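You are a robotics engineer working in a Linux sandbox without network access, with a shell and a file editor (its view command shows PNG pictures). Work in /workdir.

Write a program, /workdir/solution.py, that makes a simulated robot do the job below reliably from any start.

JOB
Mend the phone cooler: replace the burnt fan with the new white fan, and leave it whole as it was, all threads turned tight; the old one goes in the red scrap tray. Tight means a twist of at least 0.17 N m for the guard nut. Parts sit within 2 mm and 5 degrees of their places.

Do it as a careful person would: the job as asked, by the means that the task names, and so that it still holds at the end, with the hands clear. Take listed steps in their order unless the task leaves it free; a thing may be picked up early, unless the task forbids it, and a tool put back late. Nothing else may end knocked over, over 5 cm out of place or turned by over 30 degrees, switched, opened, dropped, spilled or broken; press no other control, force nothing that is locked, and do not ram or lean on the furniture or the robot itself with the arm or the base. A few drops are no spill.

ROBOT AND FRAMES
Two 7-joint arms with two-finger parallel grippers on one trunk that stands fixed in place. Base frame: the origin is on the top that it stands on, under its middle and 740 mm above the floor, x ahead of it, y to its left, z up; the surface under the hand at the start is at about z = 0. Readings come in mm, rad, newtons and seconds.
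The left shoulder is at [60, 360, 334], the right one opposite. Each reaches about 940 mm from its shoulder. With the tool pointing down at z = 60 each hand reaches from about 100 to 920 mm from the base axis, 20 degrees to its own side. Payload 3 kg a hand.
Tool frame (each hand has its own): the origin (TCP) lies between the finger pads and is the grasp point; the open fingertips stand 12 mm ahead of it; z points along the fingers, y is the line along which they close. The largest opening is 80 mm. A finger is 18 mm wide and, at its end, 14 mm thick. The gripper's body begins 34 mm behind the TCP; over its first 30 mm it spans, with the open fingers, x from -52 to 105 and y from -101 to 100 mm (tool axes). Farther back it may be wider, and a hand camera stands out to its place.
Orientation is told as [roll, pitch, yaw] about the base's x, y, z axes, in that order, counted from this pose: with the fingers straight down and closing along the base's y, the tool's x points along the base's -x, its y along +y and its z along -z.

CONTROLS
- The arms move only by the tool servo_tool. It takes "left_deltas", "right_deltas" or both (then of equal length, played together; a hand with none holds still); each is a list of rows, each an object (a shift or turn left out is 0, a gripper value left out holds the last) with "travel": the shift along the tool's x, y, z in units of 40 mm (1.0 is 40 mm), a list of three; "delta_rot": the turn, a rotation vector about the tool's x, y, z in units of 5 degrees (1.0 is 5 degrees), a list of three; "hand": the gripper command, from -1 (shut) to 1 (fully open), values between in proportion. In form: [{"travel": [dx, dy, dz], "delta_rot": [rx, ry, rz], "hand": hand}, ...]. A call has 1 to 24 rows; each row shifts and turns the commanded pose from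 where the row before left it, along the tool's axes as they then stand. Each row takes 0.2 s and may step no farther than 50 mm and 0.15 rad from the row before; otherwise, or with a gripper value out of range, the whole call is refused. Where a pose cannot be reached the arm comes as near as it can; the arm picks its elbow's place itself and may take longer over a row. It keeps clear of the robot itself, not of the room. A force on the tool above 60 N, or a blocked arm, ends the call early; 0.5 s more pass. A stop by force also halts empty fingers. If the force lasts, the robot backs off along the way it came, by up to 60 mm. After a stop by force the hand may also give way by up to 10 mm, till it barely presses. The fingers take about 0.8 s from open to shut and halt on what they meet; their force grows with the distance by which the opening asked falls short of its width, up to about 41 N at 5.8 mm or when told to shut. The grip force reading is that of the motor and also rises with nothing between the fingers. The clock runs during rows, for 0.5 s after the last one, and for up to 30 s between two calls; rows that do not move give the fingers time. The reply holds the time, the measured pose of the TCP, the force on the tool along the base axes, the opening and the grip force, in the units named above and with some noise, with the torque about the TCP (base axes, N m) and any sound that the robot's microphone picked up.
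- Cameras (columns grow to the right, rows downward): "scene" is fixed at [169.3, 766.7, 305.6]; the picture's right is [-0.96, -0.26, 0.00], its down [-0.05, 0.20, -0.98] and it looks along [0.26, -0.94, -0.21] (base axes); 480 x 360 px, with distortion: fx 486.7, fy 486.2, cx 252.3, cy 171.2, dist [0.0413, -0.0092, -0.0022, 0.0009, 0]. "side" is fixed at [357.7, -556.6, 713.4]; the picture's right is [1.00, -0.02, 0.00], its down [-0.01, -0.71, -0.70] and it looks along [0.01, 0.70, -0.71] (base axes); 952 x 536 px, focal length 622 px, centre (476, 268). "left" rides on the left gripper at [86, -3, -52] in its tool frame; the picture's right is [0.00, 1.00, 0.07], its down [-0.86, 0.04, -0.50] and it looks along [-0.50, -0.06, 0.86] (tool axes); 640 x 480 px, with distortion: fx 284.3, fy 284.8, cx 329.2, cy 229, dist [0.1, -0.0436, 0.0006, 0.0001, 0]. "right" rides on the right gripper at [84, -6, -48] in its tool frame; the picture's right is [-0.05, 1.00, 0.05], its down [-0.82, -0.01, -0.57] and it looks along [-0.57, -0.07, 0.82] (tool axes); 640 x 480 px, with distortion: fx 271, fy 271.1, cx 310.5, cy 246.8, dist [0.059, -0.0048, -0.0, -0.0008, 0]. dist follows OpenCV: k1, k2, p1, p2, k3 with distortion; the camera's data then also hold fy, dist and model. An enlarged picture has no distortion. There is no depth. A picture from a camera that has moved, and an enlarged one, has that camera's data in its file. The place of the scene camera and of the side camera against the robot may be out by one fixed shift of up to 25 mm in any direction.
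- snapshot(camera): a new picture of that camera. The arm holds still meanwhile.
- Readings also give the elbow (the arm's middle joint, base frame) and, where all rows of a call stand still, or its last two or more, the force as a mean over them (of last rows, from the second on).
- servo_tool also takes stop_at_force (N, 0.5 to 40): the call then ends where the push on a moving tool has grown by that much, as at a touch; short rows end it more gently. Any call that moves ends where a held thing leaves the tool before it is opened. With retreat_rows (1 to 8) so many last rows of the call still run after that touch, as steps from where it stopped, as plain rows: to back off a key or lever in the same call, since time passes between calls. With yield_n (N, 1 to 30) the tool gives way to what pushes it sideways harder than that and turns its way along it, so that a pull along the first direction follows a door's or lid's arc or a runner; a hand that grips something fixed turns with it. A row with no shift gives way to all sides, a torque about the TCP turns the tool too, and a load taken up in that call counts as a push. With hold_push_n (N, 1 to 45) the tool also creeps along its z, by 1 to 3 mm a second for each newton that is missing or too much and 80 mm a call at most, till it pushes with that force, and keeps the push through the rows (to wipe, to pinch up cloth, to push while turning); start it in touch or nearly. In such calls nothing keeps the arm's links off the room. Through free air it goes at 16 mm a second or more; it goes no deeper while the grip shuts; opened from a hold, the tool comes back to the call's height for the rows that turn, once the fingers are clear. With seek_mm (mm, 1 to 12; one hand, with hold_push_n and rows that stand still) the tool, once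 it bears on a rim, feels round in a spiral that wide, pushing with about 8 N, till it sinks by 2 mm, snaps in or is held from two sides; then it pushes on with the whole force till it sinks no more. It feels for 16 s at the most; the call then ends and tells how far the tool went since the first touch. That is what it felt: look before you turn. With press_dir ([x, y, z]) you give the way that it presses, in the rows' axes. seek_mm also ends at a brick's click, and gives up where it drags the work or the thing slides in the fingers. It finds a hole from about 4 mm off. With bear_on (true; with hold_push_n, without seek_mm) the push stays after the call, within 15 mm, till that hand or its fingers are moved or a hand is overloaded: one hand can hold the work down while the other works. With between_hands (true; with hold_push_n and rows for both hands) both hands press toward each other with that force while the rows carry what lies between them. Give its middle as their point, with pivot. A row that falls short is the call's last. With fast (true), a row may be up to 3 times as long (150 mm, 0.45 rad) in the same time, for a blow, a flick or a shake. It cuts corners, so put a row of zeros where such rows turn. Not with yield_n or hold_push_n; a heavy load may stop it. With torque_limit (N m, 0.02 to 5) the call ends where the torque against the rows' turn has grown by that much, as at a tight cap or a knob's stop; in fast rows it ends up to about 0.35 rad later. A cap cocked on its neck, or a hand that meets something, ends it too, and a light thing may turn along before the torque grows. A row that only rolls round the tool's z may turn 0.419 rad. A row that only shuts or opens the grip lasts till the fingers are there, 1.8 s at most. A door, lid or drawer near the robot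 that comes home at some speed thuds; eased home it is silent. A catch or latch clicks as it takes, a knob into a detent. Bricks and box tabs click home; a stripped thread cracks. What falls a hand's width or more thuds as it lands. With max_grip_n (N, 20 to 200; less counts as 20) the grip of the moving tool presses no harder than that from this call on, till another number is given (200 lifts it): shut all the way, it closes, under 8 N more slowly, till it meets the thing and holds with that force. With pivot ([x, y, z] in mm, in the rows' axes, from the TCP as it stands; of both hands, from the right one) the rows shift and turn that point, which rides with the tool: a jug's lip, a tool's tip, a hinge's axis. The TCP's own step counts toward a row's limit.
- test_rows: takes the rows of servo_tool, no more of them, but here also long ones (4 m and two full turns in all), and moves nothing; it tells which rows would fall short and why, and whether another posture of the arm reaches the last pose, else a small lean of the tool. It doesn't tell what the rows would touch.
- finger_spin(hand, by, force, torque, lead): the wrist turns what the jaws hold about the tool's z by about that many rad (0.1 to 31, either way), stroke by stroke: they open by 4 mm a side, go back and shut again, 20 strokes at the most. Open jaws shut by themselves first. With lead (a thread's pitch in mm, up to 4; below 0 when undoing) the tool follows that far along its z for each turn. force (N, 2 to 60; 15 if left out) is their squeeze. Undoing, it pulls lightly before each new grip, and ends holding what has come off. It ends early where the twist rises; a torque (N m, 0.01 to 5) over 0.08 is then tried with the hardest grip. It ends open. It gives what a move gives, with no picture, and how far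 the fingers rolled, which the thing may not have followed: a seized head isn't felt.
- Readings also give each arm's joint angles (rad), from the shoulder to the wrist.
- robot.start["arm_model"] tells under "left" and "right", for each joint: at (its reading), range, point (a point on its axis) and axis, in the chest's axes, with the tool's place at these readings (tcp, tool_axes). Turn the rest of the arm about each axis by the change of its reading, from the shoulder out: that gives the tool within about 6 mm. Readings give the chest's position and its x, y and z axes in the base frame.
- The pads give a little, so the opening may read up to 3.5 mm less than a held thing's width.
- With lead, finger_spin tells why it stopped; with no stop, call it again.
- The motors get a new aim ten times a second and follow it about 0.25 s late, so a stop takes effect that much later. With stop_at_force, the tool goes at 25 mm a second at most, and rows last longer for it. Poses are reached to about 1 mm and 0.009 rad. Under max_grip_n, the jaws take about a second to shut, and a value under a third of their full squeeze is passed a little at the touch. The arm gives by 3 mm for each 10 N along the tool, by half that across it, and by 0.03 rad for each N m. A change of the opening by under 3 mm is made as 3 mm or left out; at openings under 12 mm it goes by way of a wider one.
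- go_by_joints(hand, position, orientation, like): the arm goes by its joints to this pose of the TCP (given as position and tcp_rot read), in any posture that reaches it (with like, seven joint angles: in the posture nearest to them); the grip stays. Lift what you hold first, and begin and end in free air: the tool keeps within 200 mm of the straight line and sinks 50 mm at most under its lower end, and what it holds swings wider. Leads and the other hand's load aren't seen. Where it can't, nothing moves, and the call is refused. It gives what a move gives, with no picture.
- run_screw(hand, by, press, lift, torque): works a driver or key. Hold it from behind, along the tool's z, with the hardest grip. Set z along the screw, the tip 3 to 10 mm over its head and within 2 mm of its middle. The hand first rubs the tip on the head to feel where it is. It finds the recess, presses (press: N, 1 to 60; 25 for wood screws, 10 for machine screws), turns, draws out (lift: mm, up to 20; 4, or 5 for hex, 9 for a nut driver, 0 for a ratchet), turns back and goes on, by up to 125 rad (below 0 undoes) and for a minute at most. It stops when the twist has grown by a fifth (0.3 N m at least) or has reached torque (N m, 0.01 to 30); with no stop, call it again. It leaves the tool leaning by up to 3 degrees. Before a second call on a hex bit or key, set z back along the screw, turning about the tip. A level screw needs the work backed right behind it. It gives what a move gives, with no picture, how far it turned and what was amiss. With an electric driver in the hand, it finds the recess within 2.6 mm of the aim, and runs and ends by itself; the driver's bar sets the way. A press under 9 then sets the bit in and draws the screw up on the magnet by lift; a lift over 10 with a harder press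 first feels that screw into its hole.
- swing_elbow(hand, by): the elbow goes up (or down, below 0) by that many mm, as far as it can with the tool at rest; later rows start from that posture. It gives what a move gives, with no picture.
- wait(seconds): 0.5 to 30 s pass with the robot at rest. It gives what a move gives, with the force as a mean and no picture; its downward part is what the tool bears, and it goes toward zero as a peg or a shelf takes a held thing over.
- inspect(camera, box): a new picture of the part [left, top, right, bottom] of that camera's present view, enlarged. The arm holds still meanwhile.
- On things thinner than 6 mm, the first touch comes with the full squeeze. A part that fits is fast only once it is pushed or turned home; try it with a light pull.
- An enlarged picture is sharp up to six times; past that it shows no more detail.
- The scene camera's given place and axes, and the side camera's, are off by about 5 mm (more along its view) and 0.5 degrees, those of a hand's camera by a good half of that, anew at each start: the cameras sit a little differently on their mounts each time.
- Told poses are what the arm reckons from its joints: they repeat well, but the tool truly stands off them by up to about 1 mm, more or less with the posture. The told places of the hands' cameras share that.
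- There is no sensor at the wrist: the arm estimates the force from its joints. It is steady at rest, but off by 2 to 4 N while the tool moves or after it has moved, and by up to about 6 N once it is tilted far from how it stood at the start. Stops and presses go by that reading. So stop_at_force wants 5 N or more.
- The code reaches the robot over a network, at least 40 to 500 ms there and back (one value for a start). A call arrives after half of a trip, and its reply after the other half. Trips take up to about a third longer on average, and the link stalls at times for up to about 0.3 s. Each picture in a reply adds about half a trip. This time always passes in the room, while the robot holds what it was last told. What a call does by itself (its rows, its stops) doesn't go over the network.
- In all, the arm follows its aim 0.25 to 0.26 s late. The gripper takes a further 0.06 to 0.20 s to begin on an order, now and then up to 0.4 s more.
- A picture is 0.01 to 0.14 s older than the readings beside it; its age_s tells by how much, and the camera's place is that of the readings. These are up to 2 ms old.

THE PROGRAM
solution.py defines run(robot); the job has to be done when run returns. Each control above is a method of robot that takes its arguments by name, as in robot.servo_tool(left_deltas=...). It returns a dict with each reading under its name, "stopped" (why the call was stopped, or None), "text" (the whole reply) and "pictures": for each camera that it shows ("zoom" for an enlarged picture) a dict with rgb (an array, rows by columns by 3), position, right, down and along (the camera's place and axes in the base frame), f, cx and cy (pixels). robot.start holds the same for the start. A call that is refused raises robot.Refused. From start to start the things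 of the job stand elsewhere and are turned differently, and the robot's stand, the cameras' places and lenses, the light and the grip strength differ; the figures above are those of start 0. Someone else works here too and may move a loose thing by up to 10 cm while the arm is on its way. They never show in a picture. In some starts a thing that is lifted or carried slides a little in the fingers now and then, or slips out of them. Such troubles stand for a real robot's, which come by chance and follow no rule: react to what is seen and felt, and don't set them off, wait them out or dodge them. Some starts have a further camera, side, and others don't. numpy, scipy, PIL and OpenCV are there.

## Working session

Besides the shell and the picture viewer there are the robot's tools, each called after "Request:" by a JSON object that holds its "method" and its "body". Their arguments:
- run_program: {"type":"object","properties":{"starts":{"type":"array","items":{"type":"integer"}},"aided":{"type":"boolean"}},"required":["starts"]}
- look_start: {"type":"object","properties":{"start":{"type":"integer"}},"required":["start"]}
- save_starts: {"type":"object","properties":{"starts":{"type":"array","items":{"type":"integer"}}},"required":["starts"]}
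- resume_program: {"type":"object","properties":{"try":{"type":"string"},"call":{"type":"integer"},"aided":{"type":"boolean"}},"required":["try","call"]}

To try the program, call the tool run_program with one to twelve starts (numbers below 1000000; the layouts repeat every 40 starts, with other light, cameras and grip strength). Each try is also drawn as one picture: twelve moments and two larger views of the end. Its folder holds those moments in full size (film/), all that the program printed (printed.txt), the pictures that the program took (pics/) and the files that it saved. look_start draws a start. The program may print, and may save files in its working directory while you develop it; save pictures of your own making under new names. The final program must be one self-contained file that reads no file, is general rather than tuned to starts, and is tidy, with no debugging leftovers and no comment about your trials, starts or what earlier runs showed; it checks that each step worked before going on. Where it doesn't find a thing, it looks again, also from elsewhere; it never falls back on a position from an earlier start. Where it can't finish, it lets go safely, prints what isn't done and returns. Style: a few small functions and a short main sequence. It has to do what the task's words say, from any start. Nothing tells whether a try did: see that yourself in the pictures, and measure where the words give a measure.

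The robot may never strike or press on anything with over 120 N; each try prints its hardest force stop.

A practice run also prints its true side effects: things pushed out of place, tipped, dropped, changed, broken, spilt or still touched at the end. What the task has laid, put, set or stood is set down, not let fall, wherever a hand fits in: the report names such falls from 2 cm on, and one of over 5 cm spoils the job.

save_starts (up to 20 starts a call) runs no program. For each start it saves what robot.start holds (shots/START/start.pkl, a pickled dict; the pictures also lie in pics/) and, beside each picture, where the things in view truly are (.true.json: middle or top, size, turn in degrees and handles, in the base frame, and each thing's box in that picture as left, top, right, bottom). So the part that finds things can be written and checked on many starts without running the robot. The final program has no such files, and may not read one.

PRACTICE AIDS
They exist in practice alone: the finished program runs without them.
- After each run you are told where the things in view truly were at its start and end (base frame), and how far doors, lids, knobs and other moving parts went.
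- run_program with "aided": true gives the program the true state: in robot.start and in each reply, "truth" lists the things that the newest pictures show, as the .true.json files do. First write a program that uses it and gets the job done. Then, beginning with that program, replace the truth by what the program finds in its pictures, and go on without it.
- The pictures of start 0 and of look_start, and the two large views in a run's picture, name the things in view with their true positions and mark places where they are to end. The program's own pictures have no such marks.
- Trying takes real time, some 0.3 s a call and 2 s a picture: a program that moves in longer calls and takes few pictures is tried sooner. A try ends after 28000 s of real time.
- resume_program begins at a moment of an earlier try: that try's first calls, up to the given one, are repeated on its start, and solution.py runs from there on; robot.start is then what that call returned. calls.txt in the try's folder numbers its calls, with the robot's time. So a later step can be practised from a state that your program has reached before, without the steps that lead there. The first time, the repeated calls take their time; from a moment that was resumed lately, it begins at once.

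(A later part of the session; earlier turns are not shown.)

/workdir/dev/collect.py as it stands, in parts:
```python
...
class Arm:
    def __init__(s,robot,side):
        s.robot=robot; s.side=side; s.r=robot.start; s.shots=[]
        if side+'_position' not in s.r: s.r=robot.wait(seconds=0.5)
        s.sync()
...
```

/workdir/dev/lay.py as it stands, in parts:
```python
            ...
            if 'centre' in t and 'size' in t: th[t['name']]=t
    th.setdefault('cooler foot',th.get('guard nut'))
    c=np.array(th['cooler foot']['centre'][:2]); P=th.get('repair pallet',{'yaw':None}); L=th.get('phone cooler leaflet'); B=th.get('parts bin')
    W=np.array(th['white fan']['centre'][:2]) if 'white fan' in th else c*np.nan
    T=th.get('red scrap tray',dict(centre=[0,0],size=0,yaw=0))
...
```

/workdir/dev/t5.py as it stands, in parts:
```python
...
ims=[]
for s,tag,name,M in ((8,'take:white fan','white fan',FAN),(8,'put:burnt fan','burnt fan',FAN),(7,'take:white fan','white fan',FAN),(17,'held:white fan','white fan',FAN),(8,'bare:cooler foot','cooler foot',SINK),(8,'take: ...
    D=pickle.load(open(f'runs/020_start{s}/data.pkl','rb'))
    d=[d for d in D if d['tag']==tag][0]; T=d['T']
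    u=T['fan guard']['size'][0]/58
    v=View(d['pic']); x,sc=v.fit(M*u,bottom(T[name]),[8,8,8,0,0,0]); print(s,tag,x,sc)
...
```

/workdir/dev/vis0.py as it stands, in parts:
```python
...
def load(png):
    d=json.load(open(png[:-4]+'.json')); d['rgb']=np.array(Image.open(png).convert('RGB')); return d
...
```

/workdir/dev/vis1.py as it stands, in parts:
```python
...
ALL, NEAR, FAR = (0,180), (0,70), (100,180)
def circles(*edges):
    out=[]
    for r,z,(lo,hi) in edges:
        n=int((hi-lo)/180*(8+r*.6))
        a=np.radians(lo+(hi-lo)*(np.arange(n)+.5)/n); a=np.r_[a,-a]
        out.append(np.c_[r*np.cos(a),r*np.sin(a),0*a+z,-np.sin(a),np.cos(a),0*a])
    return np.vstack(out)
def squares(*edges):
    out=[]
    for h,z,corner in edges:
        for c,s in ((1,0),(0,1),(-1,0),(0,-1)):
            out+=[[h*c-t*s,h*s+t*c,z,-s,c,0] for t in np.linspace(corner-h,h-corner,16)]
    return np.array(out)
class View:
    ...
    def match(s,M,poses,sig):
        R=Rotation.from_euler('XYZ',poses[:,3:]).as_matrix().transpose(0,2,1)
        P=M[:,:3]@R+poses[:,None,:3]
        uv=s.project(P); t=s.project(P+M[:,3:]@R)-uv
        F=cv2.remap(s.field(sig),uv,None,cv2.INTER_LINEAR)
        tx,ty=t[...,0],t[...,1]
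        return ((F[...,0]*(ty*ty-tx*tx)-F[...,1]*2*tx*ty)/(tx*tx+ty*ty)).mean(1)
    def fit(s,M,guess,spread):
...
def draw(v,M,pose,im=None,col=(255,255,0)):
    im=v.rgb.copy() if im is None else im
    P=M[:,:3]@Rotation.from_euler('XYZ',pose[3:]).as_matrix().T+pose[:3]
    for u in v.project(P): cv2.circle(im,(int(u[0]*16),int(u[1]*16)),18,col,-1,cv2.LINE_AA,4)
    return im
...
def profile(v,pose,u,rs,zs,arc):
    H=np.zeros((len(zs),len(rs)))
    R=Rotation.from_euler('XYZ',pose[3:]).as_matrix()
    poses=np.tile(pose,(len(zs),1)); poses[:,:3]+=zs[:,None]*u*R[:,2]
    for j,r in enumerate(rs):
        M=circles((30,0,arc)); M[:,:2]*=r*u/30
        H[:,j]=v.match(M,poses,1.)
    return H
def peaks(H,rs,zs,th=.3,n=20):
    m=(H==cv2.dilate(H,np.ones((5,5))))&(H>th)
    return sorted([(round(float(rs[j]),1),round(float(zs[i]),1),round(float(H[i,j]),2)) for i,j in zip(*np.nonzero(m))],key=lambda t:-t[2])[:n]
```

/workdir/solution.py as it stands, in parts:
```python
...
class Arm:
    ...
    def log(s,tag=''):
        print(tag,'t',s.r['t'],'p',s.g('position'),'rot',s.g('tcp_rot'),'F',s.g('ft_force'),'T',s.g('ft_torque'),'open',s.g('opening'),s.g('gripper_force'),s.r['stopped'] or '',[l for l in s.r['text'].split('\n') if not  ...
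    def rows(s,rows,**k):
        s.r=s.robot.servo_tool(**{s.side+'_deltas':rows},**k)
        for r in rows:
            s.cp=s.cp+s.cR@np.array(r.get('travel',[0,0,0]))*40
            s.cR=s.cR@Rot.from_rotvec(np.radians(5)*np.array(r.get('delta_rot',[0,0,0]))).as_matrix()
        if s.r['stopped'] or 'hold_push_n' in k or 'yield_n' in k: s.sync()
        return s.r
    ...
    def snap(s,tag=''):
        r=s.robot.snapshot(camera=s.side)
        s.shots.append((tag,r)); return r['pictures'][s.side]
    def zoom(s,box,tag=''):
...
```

View /workdir/v/m.png

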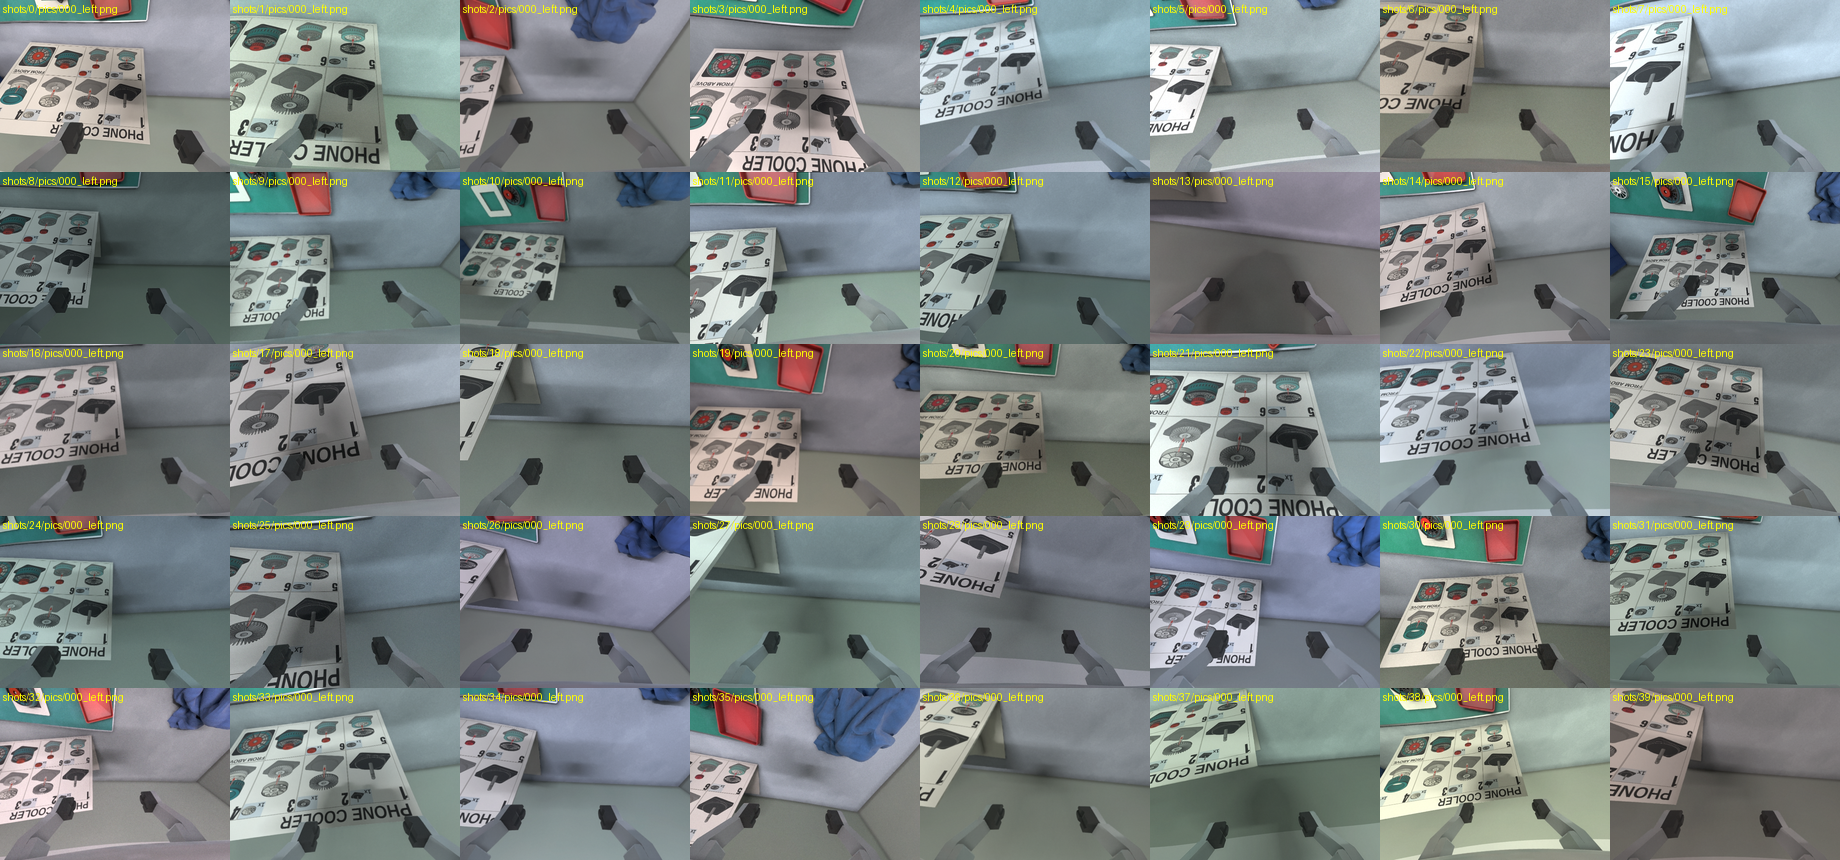

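```bash
cd /workdir && cat > dev/t6.py <<'E'
import sys; sys.path.insert(0,'dev')
from vis1 import *
np.set_printoptions(precision=2,suppress=True,linewidth=170)
COVER=circles((29,-.7,ALL),(28.3,0,ALL),(27.1,0,ALL),(26.4,-.7,ALL),(29,-7.3,NEAR),(29,-30.3,NEAR))
for s in (4,7,8,11,15,17):
    D=pickle.load(open(f'runs/020_start{s}/data.pkl','rb'))
    C=[d for d in D if d['tag'] in('cooler','nest')][:5]; T=C[0]['T']; fits=[];A=[];b=[]
    for d in C:
        v=View(d['pic']); x,sc=v.fit(COVER,np.array(T['fan guard']['centre'])+[0,0,4],[12,12,12,.01,.01,0]); fits.append((v,x))
        A.append(np.c_[np.eye(3),-d['R'][:,:2],v.eye-x[:3]]); b.append(v.eye)
    A=np.vstack(A);b=np.concatenate(b); k=np.linalg.lstsq(A,b,rcond=None)[0]; u=k[5]
    print(s,k,'res',np.abs(A@k-b).max().round(2),'D',(u*58).round(2),T['fan guard']['size'][0],'tilts',np.degrees([x[3:5] for v,x in fits]).ravel().round(1))
    hs=np.arange(26,54,.1); zs=np.arange(-38,-29,.1)
    def prof(yaw,hs,zs):
        H=np.zeros((len(zs),len(hs)))
        for v,x in fits:
            poses=np.tile(np.r_[x[:3],0,0,yaw],(len(zs),1)); poses[:,2]+=zs
            for j,h in enumerate(hs): H[:,j]+=v.match(squares((h,0,7)),poses,1.2)/5
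        return H
    yaw=max(np.radians(T['cooler foot']['yaw']+np.arange(-1,1.1,.2)),key=lambda y:prof(y,hs[::2],np.array([-32.,-31.7,-32.3])).max())
    print('   ',[(round(h*u-29*u,1),round((z+37)*u,1),sc) for h,z,sc in peaks(prof(yaw,hs,zs),hs,zs,.2,7)].__repr__().replace('np.float64',''))
D=pickle.load(open(f'runs/020_start8/data.pkl','rb')); d=[d for d in D if d['tag']=='bare:cooler foot'][0]
SINK=circles((10,0,ALL),(2,28,ALL),(2,28,ALL),(25,-6.3,NEAR))
v=View(d['pic']); x,sc=v.fit(SINK*1.012,np.array([335,2,19.]),[8,8,4,0,0,0]); print(x,sc)
for nm,rs,zs,arc in (('all',np.arange(1,11,.1),np.arange(-3,2,.1),(0,140)),('near',np.arange(22,29,.1),np.arange(-12,1,.1),(0,90)),('top',np.arange(1,4,.1),np.arange(26,30,.1),ALL),('post',np.array([3.]),np.arange(2,27,.1),NEAR)):
    print('   ',nm,peaks(profile(v,x,1.012,rs,zs,arc),rs,zs,.3,10))
cv2.imwrite('v/m.png',cv2.resize(draw(v,SINK*1.012,x)[20:360,130:500,::-1],None,fx=2.5,fy=2.5,interpolation=cv2.INTER_CUBIC))
import glob
print(np.min([[pickle.load(open(f,'rb'))[h+'_position'][2] for h in ('left','right')] for f in glob.glob('shots/*/start.pkl')],0))
E
python dev/t6.py
```

```text
4 [337.81  -3.26  38.16  -0.57  -1.3    0.93] res 0.35 D 53.71 54.0 tilts [ 0.2  0.2  0.4  1.1  0.1 -0.1 -0.3 -0.1  0.2  0.3]
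    [((19.4), (4.4), 0.55), ((0.7), (4.6), 0.42), ((0.1), (3.2), 0.28), ((0.6), (7.1), 0.28), ((-1.2), (0.5), 0.25), ((-1.9), (-0.9), 0.24), ((1.7), (6.8), 0.24)]
7 [361.13 -21.34  45.26  -0.45   2.77   0.95] res 0.28 D 55.22 55.0 tilts [ 0.  -0.  -0.2  0.5 -0.1  0.  -0.2  0.   0.  -0. ]
    [((19.9), (4.7), 0.59), ((0.8), (4.8), 0.43), ((0.5), (6.7), 0.3), ((0.2), (3.4), 0.29), ((-1.8), (-1.0), 0.24), ((-1.0), (0.8), 0.23)]
8 [334.85   2.86  38.72  -2.12   3.48   1.01] res 0.19 D 58.65 59.0 tilts [-0.1  0.1  0.3 -0.2  0.1  0.1  0.1  0.1 -0.1  0.1]
    [((0.3), (3.7), 0.32), ((-0.1), (6.0), 0.29), ((22.1), (4.2), 0.27), ((0.8), (5.0), 0.26), ((21.2), (5.3), 0.25), ((20.0), (6.4), 0.25), ((0.7), (7.9), 0.22)]
11 [355.67  -3.01  43.16   1.09   0.23   1.05] res 0.14 D 60.77 61.0 tilts [-0.2 -0.  -0.4  0.4 -0.1  0.2  0.1  0.3 -0.2 -0. ]
    [((22.0), (5.1), 0.49), ((22.6), (3.5), 0.46), ((0.8), (5.3), 0.4), ((0.2), (3.9), 0.32), ((0.1), (6.9), 0.28), ((0.6), (8.0), 0.27), ((-2.0), (-1.0), 0.24)]
15 [356.57 100.55  43.58   0.74  -1.47   1.07] res 0.36 D 61.83 62.0 tilts [-0.1  0.4 -0.2  0.8  0.4  0.1  0.1 -0.4 -0.1  0.3]
    [((22.4), (4.8), 0.53), ((1.0), (5.1), 0.4), ((0.4), (3.8), 0.34), ((0.5), (7.7), 0.29), ((-1.1), (0.0), 0.23), ((-0.3), (1.9), 0.23), ((-1.5), (-1.1), 0.22)]
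17 [326.91  45.96  43.78  -1.09   1.55   0.98] res 0.21 D 56.82 57.0 tilts [-0.6  0.2 -0.9 -0.4  0.3  0.6  0.5 -0.1 -0.5  0.2]
    [((0.9), (4.9), 0.35), ((20.7), (4.7), 0.3), ((0.2), (3.2), 0.27), ((0.5), (7.2), 0.27), ((-0.4), (1.9), 0.25), ((19.4), (7.7), 0.25), ((-1.4), (-0.5), 0.21)]
[334.06  -1.46  17.67   0.     0.     3.12] 0.2975397
    all [(3.3, -1.6, 0.44), (3.8, -0.9, 0.43), (4.5, -0.2, 0.33)]
    near [(26.5, -11.2, 0.57), (26.1, -9.1, 0.52), (25.8, -5.8, 0.49), (26.0, -5.2, 0.48), (26.8, -7.5, 0.44), (24.8, -7.7, 0.42), (25.4, -10.7, 0.4), (27.5, -6.1, 0.4), (24.2, -8.8, 0.39), (24.9, -11.6, 0.38)]
    top [(2.0, 28.0, 0.49)]
    post [(3.0, 18.7, 0.56), (3.0, 19.4, 0.54)]
[241.  248.8]
```

View /workdir/v/m.png

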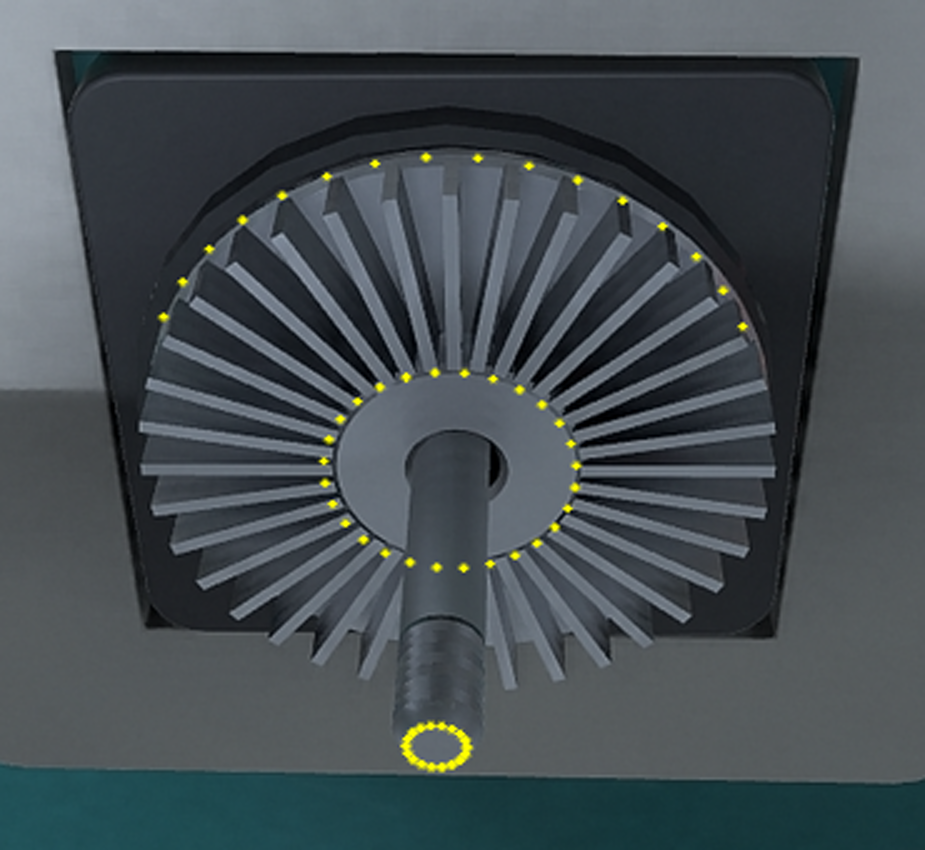

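```bash
cd /workdir && cat > dev/main.py <<'E'
"""Mend the phone cooler: swap its burnt fan for the white one.

The cooler is a stack on the threaded post of a square foot: heat sink, fan, cover (shroud and
guard, kept together) and nut. A square nest on the green mat keeps the foot from turning. The
left hand does the work and finds each part by fitting its edges to the hand camera's picture.
Lengths are in mm. A pose is x, y, z and then the turns about x, y and z.
"""
import cv2
import numpy as np
from numpy.linalg import norm
from scipy.spatial.transform import Rotation

UP = np.array([0.0, 0.0, 1.0])
FINGERS_DOWN = Rotation.from_euler('y', np.pi)
FINGERTIP = 12.3                # ahead of the TCP
HOVER = 85                      # height of the empty hand over the mat
LOOKOUTS = [(300, 60, 330), (330, -110, 300), (330, 230, 300)]
FLOOR_PLAN = np.mgrid[60:560:2, -440:560:2, 0:1][..., 0].transpose(1, 2, 0).astype(float)
ALL, NEAR, FAR = (0, 180), (0, 70), (100, 180)      # arcs, in degrees from the camera's side
GOOD_FIT = 0.3


class Trouble(Exception):
    """A step did not work."""


def require(condition, complaint):
    if not condition:
        raise Trouble(complaint)


def rotation(poses):
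    return Rotation.from_euler('XYZ', poses[..., 3:])


def tilt(pose):
    return np.degrees(norm(pose[3:5]))


def at_height(place, z):
    return np.array([place[0], place[1], z])


def circles(*edges):
    """Points and tangents along level arcs, each given as (radius, height, arc)."""
    rows = []
    for radius, z, (first, last) in edges:
        count = int((last - first) / 180 * (8 + 0.6 * radius))
        half = np.radians(first + (last - first) * (np.arange(count) + 0.5) / count)
        rows += [[radius * np.cos(a), radius * np.sin(a), z, -np.sin(a), np.cos(a), 0]
                 for a in (*half, *-half)]
    return rows


def squares(*edges):
    """Points and tangents along level squares, each given as (half the side, height)."""
    return [[half * c - t * s, half * s + t * c, z, -s, c, 0]
            for half, z in edges for c, s in ((1, 0), (0, 1), (-1, 0), (0, -1))
            for t in np.linspace(6 - half, half - 6, 16)]


class Part:
    """A part at its nominal size. Its pose and its edges count from the middle of its top."""

    def __init__(self, name, edges, width, height, top, depth=0, warm=False, square=False):
        self.name, self.edges, self.width, self.height = name, np.array(edges), width, height
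        self.top = top          # over the mat, in the whole cooler
        self.depth = depth      # how far down its side the fingers take it
        self.warm = warm        # red or brown
        self.square = square
        self.pose = None        # where it was last seen

    def scale(self, factor):
        for size in ('edges', 'width', 'height', 'top', 'depth'):
            setattr(self, size, getattr(self, size) * factor)


class View:
    """One undistorted picture, and the fitting of parts to it."""

    def __init__(self, picture, shift):
        self.eye = np.array(picture['position']) + shift
        self.axes = np.array([picture['right'], picture['down'], picture['along']])
        self.focal, self.centre = picture['f'], np.array([picture['cx'], picture['cy']])
        self.log_rgb = np.log(np.float32(picture['rgb']) + 20)
        self.fields = {}

    def project(self, points):
        seen = (points - self.eye) @ self.axes.T
        return np.float32(seen[..., :2] / seen[..., 2:] * self.focal + self.centre)

    def colours(self, points):
        return cv2.remap(self.log_rgb, self.project(points), None, cv2.INTER_LINEAR)

    def edge_field(self, blur):
        """Edge directions as doubled angles, faint edges weighing nearly as much as bold ones."""
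        if blur not in self.fields:
            gy, gx = np.gradient(cv2.GaussianBlur(self.log_rgb, (0, 0), blur), axis=(0, 1))
            strength = np.sqrt((gx * gx + gy * gy).sum(2)) + 1e-9
            window = np.ones((2 * int(2 * blur) + 1,) * 2, np.uint8)
            boldest = cv2.GaussianBlur(cv2.dilate(strength, window), (0, 0), blur) + 0.04 / blur
            field = np.dstack([(gx * gx - gy * gy).sum(2), 2 * (gx * gy).sum(2)])
            self.fields[blur] = np.float32(field / (strength * boldest)[..., None])
        return self.fields[blur]

    def match(self, part, poses, blur):
        """How well the part's edges lie on the picture's at each pose, from -1 to 1."""
        if not part.square:
            toward = self.eye - poses[:, :3]
            poses = np.c_[poses[:, :5], np.arctan2(toward[:, 1], toward[:, 0])]
        turn = rotation(poses).inv().as_matrix()
        points = part.edges[:, :3] @ turn + poses[:, None, :3]
        pixels = self.project(points)
        tx, ty = (self.project(points + part.edges[:, 3:] @ turn) - pixels).T
        cos, sin = cv2.remap(self.edge_field(blur), pixels, None, cv2.INTER_LINEAR).T
        return ((cos * (ty * ty - tx * tx) - 2 * sin * tx * ty) / (tx * tx + ty * ty)).mean(0)

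    def fit(self, part, guess, spread):
        """The best pose within about spread of the guess, and its match, coarse to fine."""
        random = np.random.default_rng(0)
        ray, radius = guess[:3] - self.eye, part.width / 2
        moves = np.vstack([np.diag([1, 1, 1] + [1 / radius] * 3), [*ray / radius, 0, 0, 0]])
        moves *= np.sign(spread)
        poses = guess + random.uniform(-1, 1, (5000, 6)) ** [1, 1, 1, 5, 5, 1] * spread
        for mm in (0.8, 0.8, 0.8, 0.5, 0.5, 0.3, 0.3, 0.2, 0.2, 0.12, 0.12, 0.07, 0.04, 0.02):
            scores = self.match(part, poses, max(1.0, mm * self.focal / norm(ray)))
            best = poses[np.argsort(-scores)[:int(5 + 60 * mm)]]
            jolts = 0.6 * mm * random.normal(size=(600, len(moves))) @ moves
            poses = np.vstack([best, random.choice(best, 600) + jolts])
        return best[0], scores.max()

    def warm_share(self, places, radius):
        """The share of red or brown on a level ring round each place."""
        colours = self.colours(places[:, None] + np.array(circles((radius, 0, ALL)))[:, :3])
        return (colours[..., 0] - colours[..., 2] > 0.2).mean(1)


class Arm:
    """One arm. Its yaw is kept within -270 to 90 degrees, where the wrist can follow."""

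    def __init__(self, robot, side):
        self.robot, self.side, self.reply = robot, side, robot.start
        self.aim = self.pose
        self.yaw = 0.0
        self.load = None

    @property
    def pose(self):
        angles = Rotation.from_euler('xyz', self.reply[self.side + '_tcp_rot']).as_euler('XYZ')
        angles[2] -= 2 * np.pi * (angles[2] > np.pi / 2)
        return np.r_[self.reply[self.side + '_position'], angles]

    @property
    def place(self):
        return self.pose[:3]

    def send(self, rows, aim, **limits):
        """Play the rows; tell whether they were stopped."""
        self.reply = self.robot.servo_tool(**{self.side + '_deltas': rows}, **limits)
        stopped = bool(self.reply['stopped'])
        self.aim = aim + (1.0 if stopped else 0.2) * (self.pose - aim)
        return stopped

    def move(self, place, lean=(0, 0), step=40, **limits):
        """Go straight to the place; tell whether something stopped the arm."""
        goal = np.r_[place[:3], lean, self.yaw]
        way = goal - self.aim
        count = int(max(norm(way[:3]) / step, norm(way[3:]) / 0.13)) + 1
        path = np.linspace(self.aim, goal, count + 1)
        tools = rotation(path) * FINGERS_DOWN
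        shifts = tools[:-1].inv().apply(way[:3] / count) / 40
        turns = (tools[:-1].inv() * tools[1:]).as_rotvec(degrees=True) / 5
        rows = [{'travel': s, 'delta_rot': t} for s, t in zip(shifts.tolist(), turns.tolist())]
        return any(self.send(rows[i:i + 24], path[min(i + 24, count)], **limits)
                   for i in range(0, count, 24))

    def go(self, place, step=40):
        require(not self.move(place, step=step), f'the arm was stopped: {self.reply["stopped"]}')

    def travel(self, place):
        """Up, across and down to the place."""
        level = max(self.aim[2], place[2])
        for corner, step in ((at_height(self.aim, level), 8 if self.load else 25),
                             (at_height(place, level), 20 if self.load else 40), (place, 30)):
            if norm(corner - self.aim[:3]) > 1:
                self.go(corner, step)

    def touch(self, place, force=8, step=1.5):
        """Creep to the place; tell whether the hand met something."""
        return self.move(place, step=step, stop_at_force=force)

    def turn(self, yaw, step=0.4, **limits):
        """Roll the hand on the spot; tell whether something stopped it."""
        angle, self.yaw = self.aim[5] - yaw, yaw
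        count = int(abs(angle) / step) + 1
        rows = [{'delta_rot': [0, 0, np.degrees(angle / count) / 5]}] * count
        return self.send(rows, np.r_[self.aim[:5], yaw], **limits)

    def grip(self, opening):
        self.send([{'hand': min(opening, 80) / 40 - 1}], self.aim)
        return self.reply[self.side + '_opening']


class Camera:
    """The camera on an arm's hand."""

    def __init__(self, arm):
        self.arm = arm
        self.shift = np.zeros(3)        # its true place less its told place, in the hand's axes
        self.start_view = View(arm.robot.start['pictures'][arm.side], 0)
        self.start_pose = arm.pose

    def look(self, points=None):
        """A new picture, enlarged round the points if any are given."""
        self.arm.send([{}], self.arm.aim)
        pose, box = self.arm.pose, [0, 0, 640, 480]
        if points is not None:
            as_at_start = rotation(self.start_pose) * rotation(pose).inv()
            pixels = self.start_view.project(
                as_at_start.apply(points - pose[:3]) + self.start_pose[:3])
            box = [*np.clip(pixels.min(0), 0, [600, 440]), *np.clip(pixels.max(0), 40, box[2:])]
        reply = self.arm.robot.inspect(camera=self.arm.side, box=[int(side) for side in box])
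        return View(reply['pictures']['zoom'], rotation(pose).apply(self.shift))


class Bench:
    """The things on the mat, and the ways to find them."""

    def __init__(self, robot):
        self.arm = Arm(robot, 'left')
        self.camera = Camera(self.arm)
        fan = circles((23.5, -0.5, ALL), (23, 0, ALL), (22, -0.5, ALL), (23.5, -8.4, NEAR),
                      (9, -0.7, ALL), (8.3, 0, ALL), (4, 0, ALL), (3.3, -0.7, ALL))
        cover = circles((29, -0.7, ALL), (28.3, 0, ALL), (27.1, 0, ALL), (26.4, -0.7, ALL),
                        (29, -7.3, NEAR), (29, -30.3, NEAR))
        nut = circles((12, -0.7, ALL), (11.3, 0, ALL), (4, 0, ALL), (3.3, -0.7, ALL))
        post = circles((2, 0, ALL), (3, -1, FAR), (3, -9, NEAR), (26.3, -39, NEAR))
        post += [[0, side, z, 0, 0, 1] for side in (-3, 3) for z in range(-26, -2, 3)]
        self.burnt = Part('burnt fan', fan, 47, 9, 26, depth=6.3, warm=True)
        self.white = Part('white fan', fan, 47, 9, 26, depth=6.3)
        self.cover = Part('cover', cover, 58, 31, 37, depth=17)
        self.nut = Part('nut', nut, 24, 12, 49, depth=9.3, warm=True)
        self.post = Part('post', post, 52, 45, 45)
        self.foot = Part('foot', squares((29, -31.7), (28.3, -31)), 58, 37, 37, square=True)
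        self.nest = Part('nest', squares((50, 0), (29.8, 0)), 100, 5, 5, square=True)
        self.parts = [self.burnt, self.white, self.cover, self.nut, self.post, self.foot, self.nest]
        self.mat = 10.0         # its height, rough until it is measured
        self.inside = None      # how far inside the mat each cell of the floor plan lies
        self.tray = None
        self.home = None        # the foot's pose, if the cooler stood outside its nest

    def survey(self, lookout):
        """Look over the whole bench; note the green mat's outline and the red tray's middle."""
        self.arm.travel(at_height(self.arm.aim, max(self.arm.aim[2], self.mat + HOVER)))
        self.arm.turn(0)
        self.arm.travel(np.array(lookout, float))
        view = self.camera.look()
        grey = np.median(view.log_rgb - view.log_rgb[..., 1:2], axis=(0, 1))
        r, g, b = (view.colours(FLOOR_PLAN + self.mat * UP) - grey).transpose(2, 0, 1)
        if self.inside is None:
            mat = largest_patch((g - r > 0.25) & (g - b > -0.15))
            self.inside = 2 * (cv2.distanceTransform(mat, cv2.DIST_L2, 5)
                               - cv2.distanceTransform(1 - mat, cv2.DIST_L2, 5))
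        r, g, b = (view.colours(FLOOR_PLAN + (self.mat + 20) * UP) - grey).transpose(2, 0, 1)
        self.tray = FLOOR_PLAN[largest_patch(r - g > 0.3) > 0].mean(0)
        return view

    def search(self, part):
        """Look for the part all over the bench, from one lookout after another."""
        for lookout in LOOKOUTS:
            view = self.survey(lookout)
            cells = FLOOR_PLAN[self.inside > -40]
            yaw = np.radians(cv2.minAreaRect(np.float32(cells[:, :2]))[2])
            poses = np.vstack([np.c_[cells, 0 * cells] + [0, 0, self.mat + top, 0, 0, yaw]
                               for top in {part.top, part.height}])
            scores = np.concatenate([
                view.match(part, some, 1.2) - abs(view.warm_share(some[:, :3], 7) - part.warm)
                * (part is not self.cover and not part.square)
                for some in np.array_split(poses, 20)])
            for _ in range(4):
                likeliest = poses[scores.argmax()]
                if self.measure(part, likeliest, deep=30) is not None:
                    return likeliest
                scores[norm(poses[:, :2] - likeliest[:2], axis=1) < 20] = -2
        raise Trouble(f'the {part.name} is nowhere to be seen')

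    def measure(self, part, guess, wide=12, deep=12):
        """The part's pose if it is near the guess, else None."""
        guess = np.r_[guess[:3], 0, 0, guess[5] if part.square else 0]
        reach = part.width * (0.7 if part.square else 0.5) + wide
        outline = circles((reach, 4, ALL), (reach, -part.height, ALL))
        view = self.camera.look(guess[:3] + np.array(outline)[:, :3])
        lean = 0 if part.square or part is self.post else 0.25
        spread = [wide, wide, deep * (part is not self.post), lean, lean, 0.1 * part.square]
        pose, score = view.fit(part, guess, spread)
        return pose if score > GOOD_FIT else None

    def locate(self, part):
        """Bring the hand over the part and return its pose."""
        for _ in range(5):
            if part.pose is None:
                part.pose = self.search(part)
            self.arm.travel(at_height(part.pose, self.mat + HOVER))
            part.pose = self.measure(part, part.pose)
            if part.pose is not None and norm((part.pose - self.arm.pose)[:2]) < 6:
                return part.pose
        raise Trouble(f'the {part.name} cannot be made out')

    def free_spot(self):
        """A place on the mat with room round it, as near the nest as may be."""
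        cells = FLOOR_PLAN[(self.inside > 42) & (norm(FLOOR_PLAN, axis=2) > 230)]
        things = [(self.tray, 80)]
        things += [(part.pose, 0.6 * part.width) for part in self.parts if part.pose is not None]
        room = np.min([norm(cells[:, :2] - place[:2], axis=1) - r for place, r in things], axis=0)
        way = norm(cells[:, :2] - self.nest.pose[:2], axis=1)
        return cells[np.argmax(np.minimum(room, 65) - 0.1 * way)]


def largest_patch(mask):
    """The rectangle round the largest patch of a mask, as a mask."""
    mask = cv2.morphologyEx(np.uint8(mask), cv2.MORPH_OPEN, np.ones((3, 3), np.uint8))
    patches = cv2.findContours(mask, cv2.RETR_EXTERNAL, cv2.CHAIN_APPROX_SIMPLE)[0]
    require(patches, 'the mat or the tray is not in sight')
    corners = cv2.boxPoints(cv2.minAreaRect(max(patches, key=cv2.contourArea)))
    return cv2.fillConvexPoly(0 * mask, np.int32(corners.round()), 1)


class Job(Bench):
    """The handling of the parts. Each step checks its result and may be run again."""

    def grasp_point(self, part, pose):
        return pose[:3] + rotation(pose).apply((FINGERTIP - part.depth) * UP)

    def pick(self, part):
        """Take hold of the part; where the fingers are blocked, try across."""
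        for yaw in (0, -np.pi / 2):
            pose = self.locate(part)
            self.arm.turn(yaw)
            self.arm.grip(part.width + 14)
            lean = pose[3:5] * (tilt(pose) > 3)
            point = self.grasp_point(part, pose)
            self.arm.move(point + rotation(pose).apply((part.depth + 8) * UP), lean, step=12)
            if not self.arm.move(point, lean, step=4, stop_at_force=8):
                require(abs(self.arm.grip(0) - part.width + 1) < 3, f'missed the {part.name}')
                self.arm.load = part
                return
        raise Trouble(f'the fingers cannot get round the {part.name}')

    def carry(self, place):
        """Take the held part to above the place, clear of the post."""
        part = self.arm.load
        top = self.mat + self.post.top + 6 + part.height
        self.arm.travel(at_height(place, top + FINGERTIP - part.depth))

    def peer_at(self, place):
        """Carry the held part past the place, so that the camera sees under it."""
        self.carry(place[:3] + rotation(self.arm.pose).apply([40, 0, 0]))

    def lower(self, goal):
        """Lower the held part till it bears; tell how far its top stays above the goal."""
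        part = self.arm.load
        guess = self.arm.place - (FINGERTIP - part.depth) * UP
        held = self.measure(part, guess, wide=8, deep=8)
        offset = self.arm.place - (guess if held is None else held[:3])
        self.arm.go(at_height(goal + offset, self.arm.aim[2]))
        self.arm.touch(goal + offset - 6 * UP, step=2)
        return (self.arm.place - offset - goal)[2]

    def release(self):
        part, self.arm.load = self.arm.load, None
        part.pose = np.r_[self.arm.place - (FINGERTIP - part.depth) * UP, 0, 0, 0]
        self.arm.grip(part.width + 8)
        self.arm.go(at_height(self.arm.aim, self.mat + HOVER), step=10)

    def set_aside(self):
        """Set the held part down on a free place of the mat."""
        spot = at_height(self.free_spot(), self.mat + self.arm.load.height)
        self.carry(spot)
        self.lower(spot)
        self.release()

    def let_go(self):
        """Empty the hand safely and lift it."""
        if self.arm.load and self.arm.grip(0) > 10:
            self.set_aside()
        self.arm.load = None
        self.arm.grip(self.arm.reply['left_opening'] + 8)
        self.arm.yaw = self.arm.pose[5]
        self.arm.move(at_height(self.arm.aim, max(self.arm.aim[2], self.mat + HOVER)), step=10)
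        self.arm.turn(0)

    def sits(self, part, pose):
        return abs(pose[2] - self.mat - part.top) < 1.5 and tilt(pose) < 3

    def calibrate(self):
        """Get the cooler's size and the camera's true place from four views and one touch."""
        above = at_height(self.locate(self.cover), self.mat + HOVER)
        terms, eyes = [], []
        for aside, yaw in ((45, 0), (-45, 0), (0, -np.pi / 2), (0, -np.pi)):
            self.arm.go(above + [0, aside, 0])
            self.arm.turn(yaw)
            pose = self.measure(self.cover, self.cover.pose, wide=18)
            require(pose is not None, 'lost sight of the cooler')
            hand = rotation(self.arm.pose)
            eye = self.arm.place + hand.apply(self.camera.shift + rotation(self.camera.start_pose).inv().apply(self.camera.start_view.eye - self.camera.start_pose[:3]))
            terms.append(np.c_[np.eye(3), -hand.as_matrix()[:, :2], eye - pose[:3]])
            eyes.append(eye)
        self.arm.turn(0)
        found, misfit = np.linalg.lstsq(np.vstack(terms), np.concatenate(eyes), rcond=None)[:2]
        require(misfit[0] < 3, 'the views of the cooler disagree')
        self.cover.pose[:3] = found[:3]
        self.camera.shift[:2] += found[3:5]
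        for part in self.parts:
            part.scale(found[5])
        self.nut.pose = self.cover.pose + [0, 0, self.nut.height, 0, 0, 0]
        top = self.locate(self.nut)[:3] + FINGERTIP * UP
        self.arm.grip(0)
        self.arm.touch(top + 9 * UP, step=4)
        require(self.arm.touch(top - 12 * UP, force=7, step=0.8), 'did not feel the nut')
        self.camera.shift[2] += self.arm.place[2] - top[2]
        self.mat = self.locate(self.nest)[2] - self.nest.top

    def find_foot(self):
        """The cover's pose with the yaw of the square foot under it."""
        pose = self.locate(self.cover).copy()
        pose[5] = (self.nest if self.foot.pose is None else self.foot).pose[5]
        outline = circles((0.75 * self.foot.width, -self.cover.height, ALL))
        view = self.camera.look(pose[:3] + np.array(outline)[:, :3])
        self.foot.pose = view.fit(self.foot, pose, [0, 0, 0, 0, 0, np.pi / 4])[0]
        self.nut.pose = pose + [0, 0, self.nut.height, 0, 0, 0]
        return self.foot.pose

    def move_cooler(self, goal):
        """Carry the whole cooler by its nut, low over the mat, to a pose of its foot."""
        self.pick(self.nut)
        rise = self.nut.pose[2] - self.foot.pose[2]
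        level = self.arm.place[2] + 14
        self.arm.load = None
        self.arm.go(at_height(self.arm.aim, level), step=4)
        self.arm.yaw += goal[5] - self.foot.pose[5]
        self.arm.go(at_height(goal, level), step=15)
        self.arm.load = self.nut
        self.lower(goal[:3] + rise * UP)
        self.release()
        self.cover.pose, self.foot.pose = goal.copy(), goal.copy()
        miss = self.find_foot() - goal
        require(norm(miss[:3]) < 3, 'the cooler does not stand where it should')

    def nest_cooler(self):
        seat = self.nest.pose + [0, 0, self.foot.top - self.nest.top, 0, 0, 0]
        miss = self.find_foot() - seat
        if self.home is None and (norm(miss[:2]) > 40 or abs(miss[5]) > np.radians(25)):
            self.home = self.foot.pose
        if norm(miss[:3]) > 2.5 or tilt(miss) > 2.5:
            self.move_cooler(seat)
        self.mat = self.cover.pose[2] - self.cover.top

    def return_cooler(self):
        if self.home is not None:
            self.find_foot()
            self.move_cooler(self.home)

    def nut_gap(self):
        """How far the nut stands above its seat."""
        pose = self.measure(self.nut, self.nut.pose, wide=6, deep=6)
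        require(pose is not None, 'lost sight of the nut')
        self.nut.pose = pose
        return pose[2] - self.mat - self.nut.top

    def stroke(self, start, end, **limits):
        """Grip the nut afresh and turn it from one yaw to another; tell whether it resisted."""
        self.arm.grip(self.nut.width + 12)
        self.arm.turn(start)
        height = self.grasp_point(self.nut, self.nut.pose)[2]
        require(not self.arm.touch(at_height(self.nest.pose, height), step=5), 'the nut is blocked')
        require(abs(self.arm.grip(0) - self.nut.width + 1) < 3, 'missed the nut')
        return self.arm.turn(end, **limits)

    def undo_nut(self):
        """Unscrew the nut till a small lift no longer raises the cooler, and set it aside."""
        if self.locate(self.nut)[2] < self.mat + self.cover.top:
            return
        self.nest_cooler()
        self.nut_gap()
        for _ in range(30):
            self.stroke(-np.pi, 0)
            if self.nut_gap() > 4.5:
                grip = self.arm.aim[:3]
                self.arm.go(grip + 3.5 * UP, step=2)
                cover = self.measure(self.cover, self.cover.pose, wide=6, deep=6)
                if cover is not None and self.sits(self.cover, cover):
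                    self.arm.load = self.nut
                    self.lift_off(self.cover)
                    return self.set_aside()
                self.arm.touch(grip)
        raise Trouble('the nut does not come off')

    def lift_off(self, below):
        """Lift the held part off the post and see that the part below it has stayed."""
        place = at_height(self.arm.place, self.mat + below.top)
        self.peer_at(place)
        below.pose = self.measure(below, place, wide=8, deep=6)
        require(below.pose is not None, f'the {below.name} is not in its place')

    def remove_cover(self):
        self.pick(self.cover)
        self.lift_off(self.burnt)
        self.set_aside()

    def scrap_fan(self):
        """Set the burnt fan down in the middle of the tray."""
        self.survey(LOOKOUTS[0])
        self.pick(self.burnt)
        self.lift_off(self.post)
        floor = at_height(self.tray, self.mat + 4)
        self.peer_at(floor)
        require(self.camera.look().warm_share(floor[None], 36)[0] > 0.9, 'the tray has moved')
        self.carry(floor)
        require(self.lower(floor + self.burnt.height * UP) < 12, 'something is in the tray')
        self.release()
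        require(norm(self.locate(self.burnt)[:2] - floor[:2]) < 35, 'the fan is not in the tray')

    def mount(self, part, below):
        """Thread the part over the post, down onto the part below it."""
        if below.pose is None:
            self.locate(below)
        self.pick(part)
        self.peer_at(below.pose)
        below.pose = self.measure(below, below.pose, wide=8, deep=6)
        require(below.pose is not None, 'the cooler has moved')
        self.carry(below.pose)
        short = self.lower(at_height(below.pose, self.mat + part.top))
        require(short < self.post.top - part.top + part.height - 1,
                f'the {part.name} does not go over the post')
        self.release()

    def press_home(self, part):
        """Push on the part's rim with both fingertips, and see that it sits."""
        top = self.locate(part)[:3] + FINGERTIP * UP
        self.arm.grip(part.width - 14)
        self.arm.go(top + 5 * UP, step=12)
        self.arm.touch(top - 12 * UP, force=22, step=1)
        require(self.sits(part, self.locate(part)), f'the {part.name} does not sit right')

    def fit_fan(self):
        self.mount(self.white, self.post)
        self.press_home(self.white)

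    def fit_cover(self):
        self.mount(self.cover, self.white)
        self.press_home(self.cover)

    def fit_nut(self):
        self.mount(self.nut, self.cover)

    def tighten_nut(self):
        """Screw the nut down till it is on its seat and has resisted three fresh grips in a row."""
        self.locate(self.nut)
        resisted = 0
        for _ in range(30):
            if resisted:
                stopped = self.stroke(0, -1.1, step=0.05, torque_limit=0.3)
            else:
                stopped = self.stroke(0, -np.pi, step=0.2, torque_limit=0.22)
            resisted = resisted + 1 if stopped else 0
            self.arm.grip(self.nut.width + 12)
            self.arm.turn(0)
            gap = self.nut_gap()
            if resisted == 3:
                return require(gap < 1, 'the nut jams above its seat')
        raise Trouble('the nut does not get tight')


def attempt(job, step):
    """Try a step up to three times; tell whether it worked."""
    for _ in range(3):
        try:
            step()
            return True
        except (Trouble, job.arm.robot.Refused) as trouble:
            print(f'Trouble: {trouble}')
            job.let_go()
    return False


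def run(robot):
    job, idle_arm = Job(robot), Arm(robot, 'right')
    for arm in (idle_arm, job.arm):
        arm.travel(np.array([380, arm.place[1], 380]))
    idle_arm.travel(np.array([380, -520, 380]))
    steps = [('find the cooler', job.calibrate),
             ('stand it in its nest', job.nest_cooler),
             ('take off the nut', job.undo_nut),
             ('take off the cover', job.remove_cover),
             ('scrap the burnt fan', job.scrap_fan),
             ('fit the white fan', job.fit_fan),
             ('refit the cover', job.fit_cover),
             ('put the nut on', job.fit_nut),
             ('tighten the nut', job.tighten_nut),
             ('put the cooler back', job.return_cooler)]
    while steps and attempt(job, steps[0][1]):
        steps.pop(0)
    job.let_go()
    job.arm.move(job.arm.place + 120 * UP)
    print('Not done: ' + ', '.join(name for name, _ in steps) if steps else 'The cooler is mended.')
E
cat > dev/wrap.py <<'E'


# ---- practice logging only ----
import pickle, time
_LOG=[]; _S={'T':{}, 'arm':None}; _out=open('log.txt','w')
np.set_printoptions(precision=1,suppress=True,linewidth=200)
def _say(*a): print(*a,file=_out,flush=True)
def _truth(r):
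    t=r.get('truth')
    if t:
        if isinstance(t,dict): t=t.get('things',t)
        _S['T'].update({x['name']:x for x in t if 'centre' in x and 'size' in x})
_NAME={'cover':'fan guard','nut':'guard nut','post':'cooler foot'}
_vi=View.__init__
def _init(self,picture,shift):
    _vi(self,picture,shift); self._pic={k:v for k,v in picture.items() if k!='rgb'}; self._shift=shift; self._n=len(_LOG)
    _LOG.append(dict(pic=self._pic,jpg=cv2.imencode('.png',np.uint8(picture['rgb']))[1],shift=shift,fits=[],T=dict(_S['T']),hand=_S['arm'].pose if _S['arm'] else None))
View.__init__=_init
_vf=View.fit
def _fit(self,part,guess,spread):
    pose,sc=_vf(self,part,guess,spread); t=_S['T'].get(_NAME.get(part.name,part.name))
    err='' if not t else f"err {pose[:3]-[*t['centre'][:2],t['foot_top_z'][1]]} tt{t['tilt']}"
    _say(f"  [{self._n}] {part.name} {pose[:3]} {np.degrees(pose[3:])} sc {sc:.2f} rel {pose[:3]-_S['arm'].place}",err)
    _LOG[self._n]['fits'].append(dict(name=part.name,guess=guess,spread=spread,pose=pose,score=sc,edges=part.edges,width=part.width))
    return pose,sc
View.fit=_fit
_as=Arm.send
def _send(self,rows,aim,**k):
    s=_as(self,rows,aim,**k); r=self.reply; _truth(r); _S['n']=_S.get('n',0)+1
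    if self.side=='left': _S['arm']=self
    extra=[l for l in r['text'].split('\n') if not l.startswith(('left','right','chest','t:','stopped'))]
    if s or extra or ('hand' in rows[0] and rows[0]['hand']==-1) or norm((self.pose-aim)[:3])>1.6:
        _say(f"    t{r['t']} {self.place} yaw {np.degrees(self.pose[5]):.0f} off {(self.pose-aim)[:3]} F{r[self.side+'_ft_force']} Tz {r[self.side+'_ft_torque'][2]} op {r[self.side+'_opening']}",k or '',(r['stopped'] or '')[:110],extra or '')
    return s
Arm.send=_send
_at=attempt
def attempt(job,step):
    _say('STEP',step.__name__,'t',job.arm.reply['t']); ok=_at(job,step)
    _say('  ->',ok,'mat',round(job.mat,1),'u',round(job.cover.width/58,3),'shift',job.camera.shift,'tray',job.tray,{n.split()[-1]+n[0]:(t['centre'],t['yaw'],t['tilt']) for n,t in _S['T'].items() if n in('cooler foot','heat sink','fan shroud','fan guard')} or '')
    return ok
_rq=Trouble.__init__
def _tr(self,*a): _say('  TROUBLE',*a); _rq(self,*a)
Trouble.__init__=_tr
_run=run
def run(robot):
    try: _run(robot)
    finally: pickle.dump(_LOG,open('data.pkl','wb'))
E
cat dev/main.py dev/wrap.py > solution.py; python -c "import ast;ast.parse(open('solution.py').read())"; wc -l dev/main.py
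```

```text
605 dev/main.py
```

Request:
{"method": "run_program", "body": {"starts": [4], "aided": true}}

```text
start 4: the program ran to its end; ended at 400 s after 283 calls; force stops 0; side effects: none; picture: runs/023_start4/film.png
truly, at the start (base frame, mm): white fan middle [356.0, -173.0, 7.0], turned 151.0 degrees; fan shroud middle [338.0, -3.0, 19.0], turned -84.0 degrees; fan guard middle [338.0, -3.0, 33.0], turned -84.0 degrees; guard nut middle [338.0, -3.0, 43.0], turned -174.0 degrees; burnt fan middle [338.0, -3.0, 23.0], turned -84.0 degrees; red scrap tray top [331.0, 196.0, 7.0], turned 96.0 degrees; phone cooler leaflet middle [541.0, 80.0, 124.0], turned -79.0 degrees; parts bin middle [592.0, -391.0, 59.0], turned -65.0 degrees; red scrap tray middle [331.0, 196.0, 16.0], turned 96.0 degrees
truly, at the end (base frame, mm): heat sink middle [338.0, -4.0, 15.0], turned -82.0 degrees; white fan middle [355.0, -173.0, 7.0], turned 151.0 degrees; fan shroud middle [273.0, -100.0, 14.0], turned -81.0 degrees; fan guard middle [274.0, -101.0, 28.0], turned -82.0 degrees; guard nut middle [357.0, -121.0, 8.0], turned -175.0 degrees; burnt fan middle [259.0, -240.0, 7.0], turned -92.0 degrees; red scrap tray top [331.0, 196.0, 7.0], turned 96.0 degrees; cooler foot middle [339.0, -3.0, 24.0], turned -83.0 degrees; repair pallet middle [311.0, -6.0, 0.0], turned -84.0 degrees; phone cooler leaflet middle [541.0, 80.0, 124.0], turned -79.0 degrees; parts bin middle [592.0, -391.0, 59.0], turned -65.0 degrees; red scrap tray middle [331.0, 196.0, 16.0], turned 96.0 degrees; parts bin middle [648.0, -588.0, 59.0], turned -77.0 degrees
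Trouble: the post is not in its place
Trouble: the post is not in its place
Trouble: missed the burnt fan
Not done: scrap the burnt fan, fit the white fan, refit the cover, put the nut on, tighten the nut, put the cooler back
```

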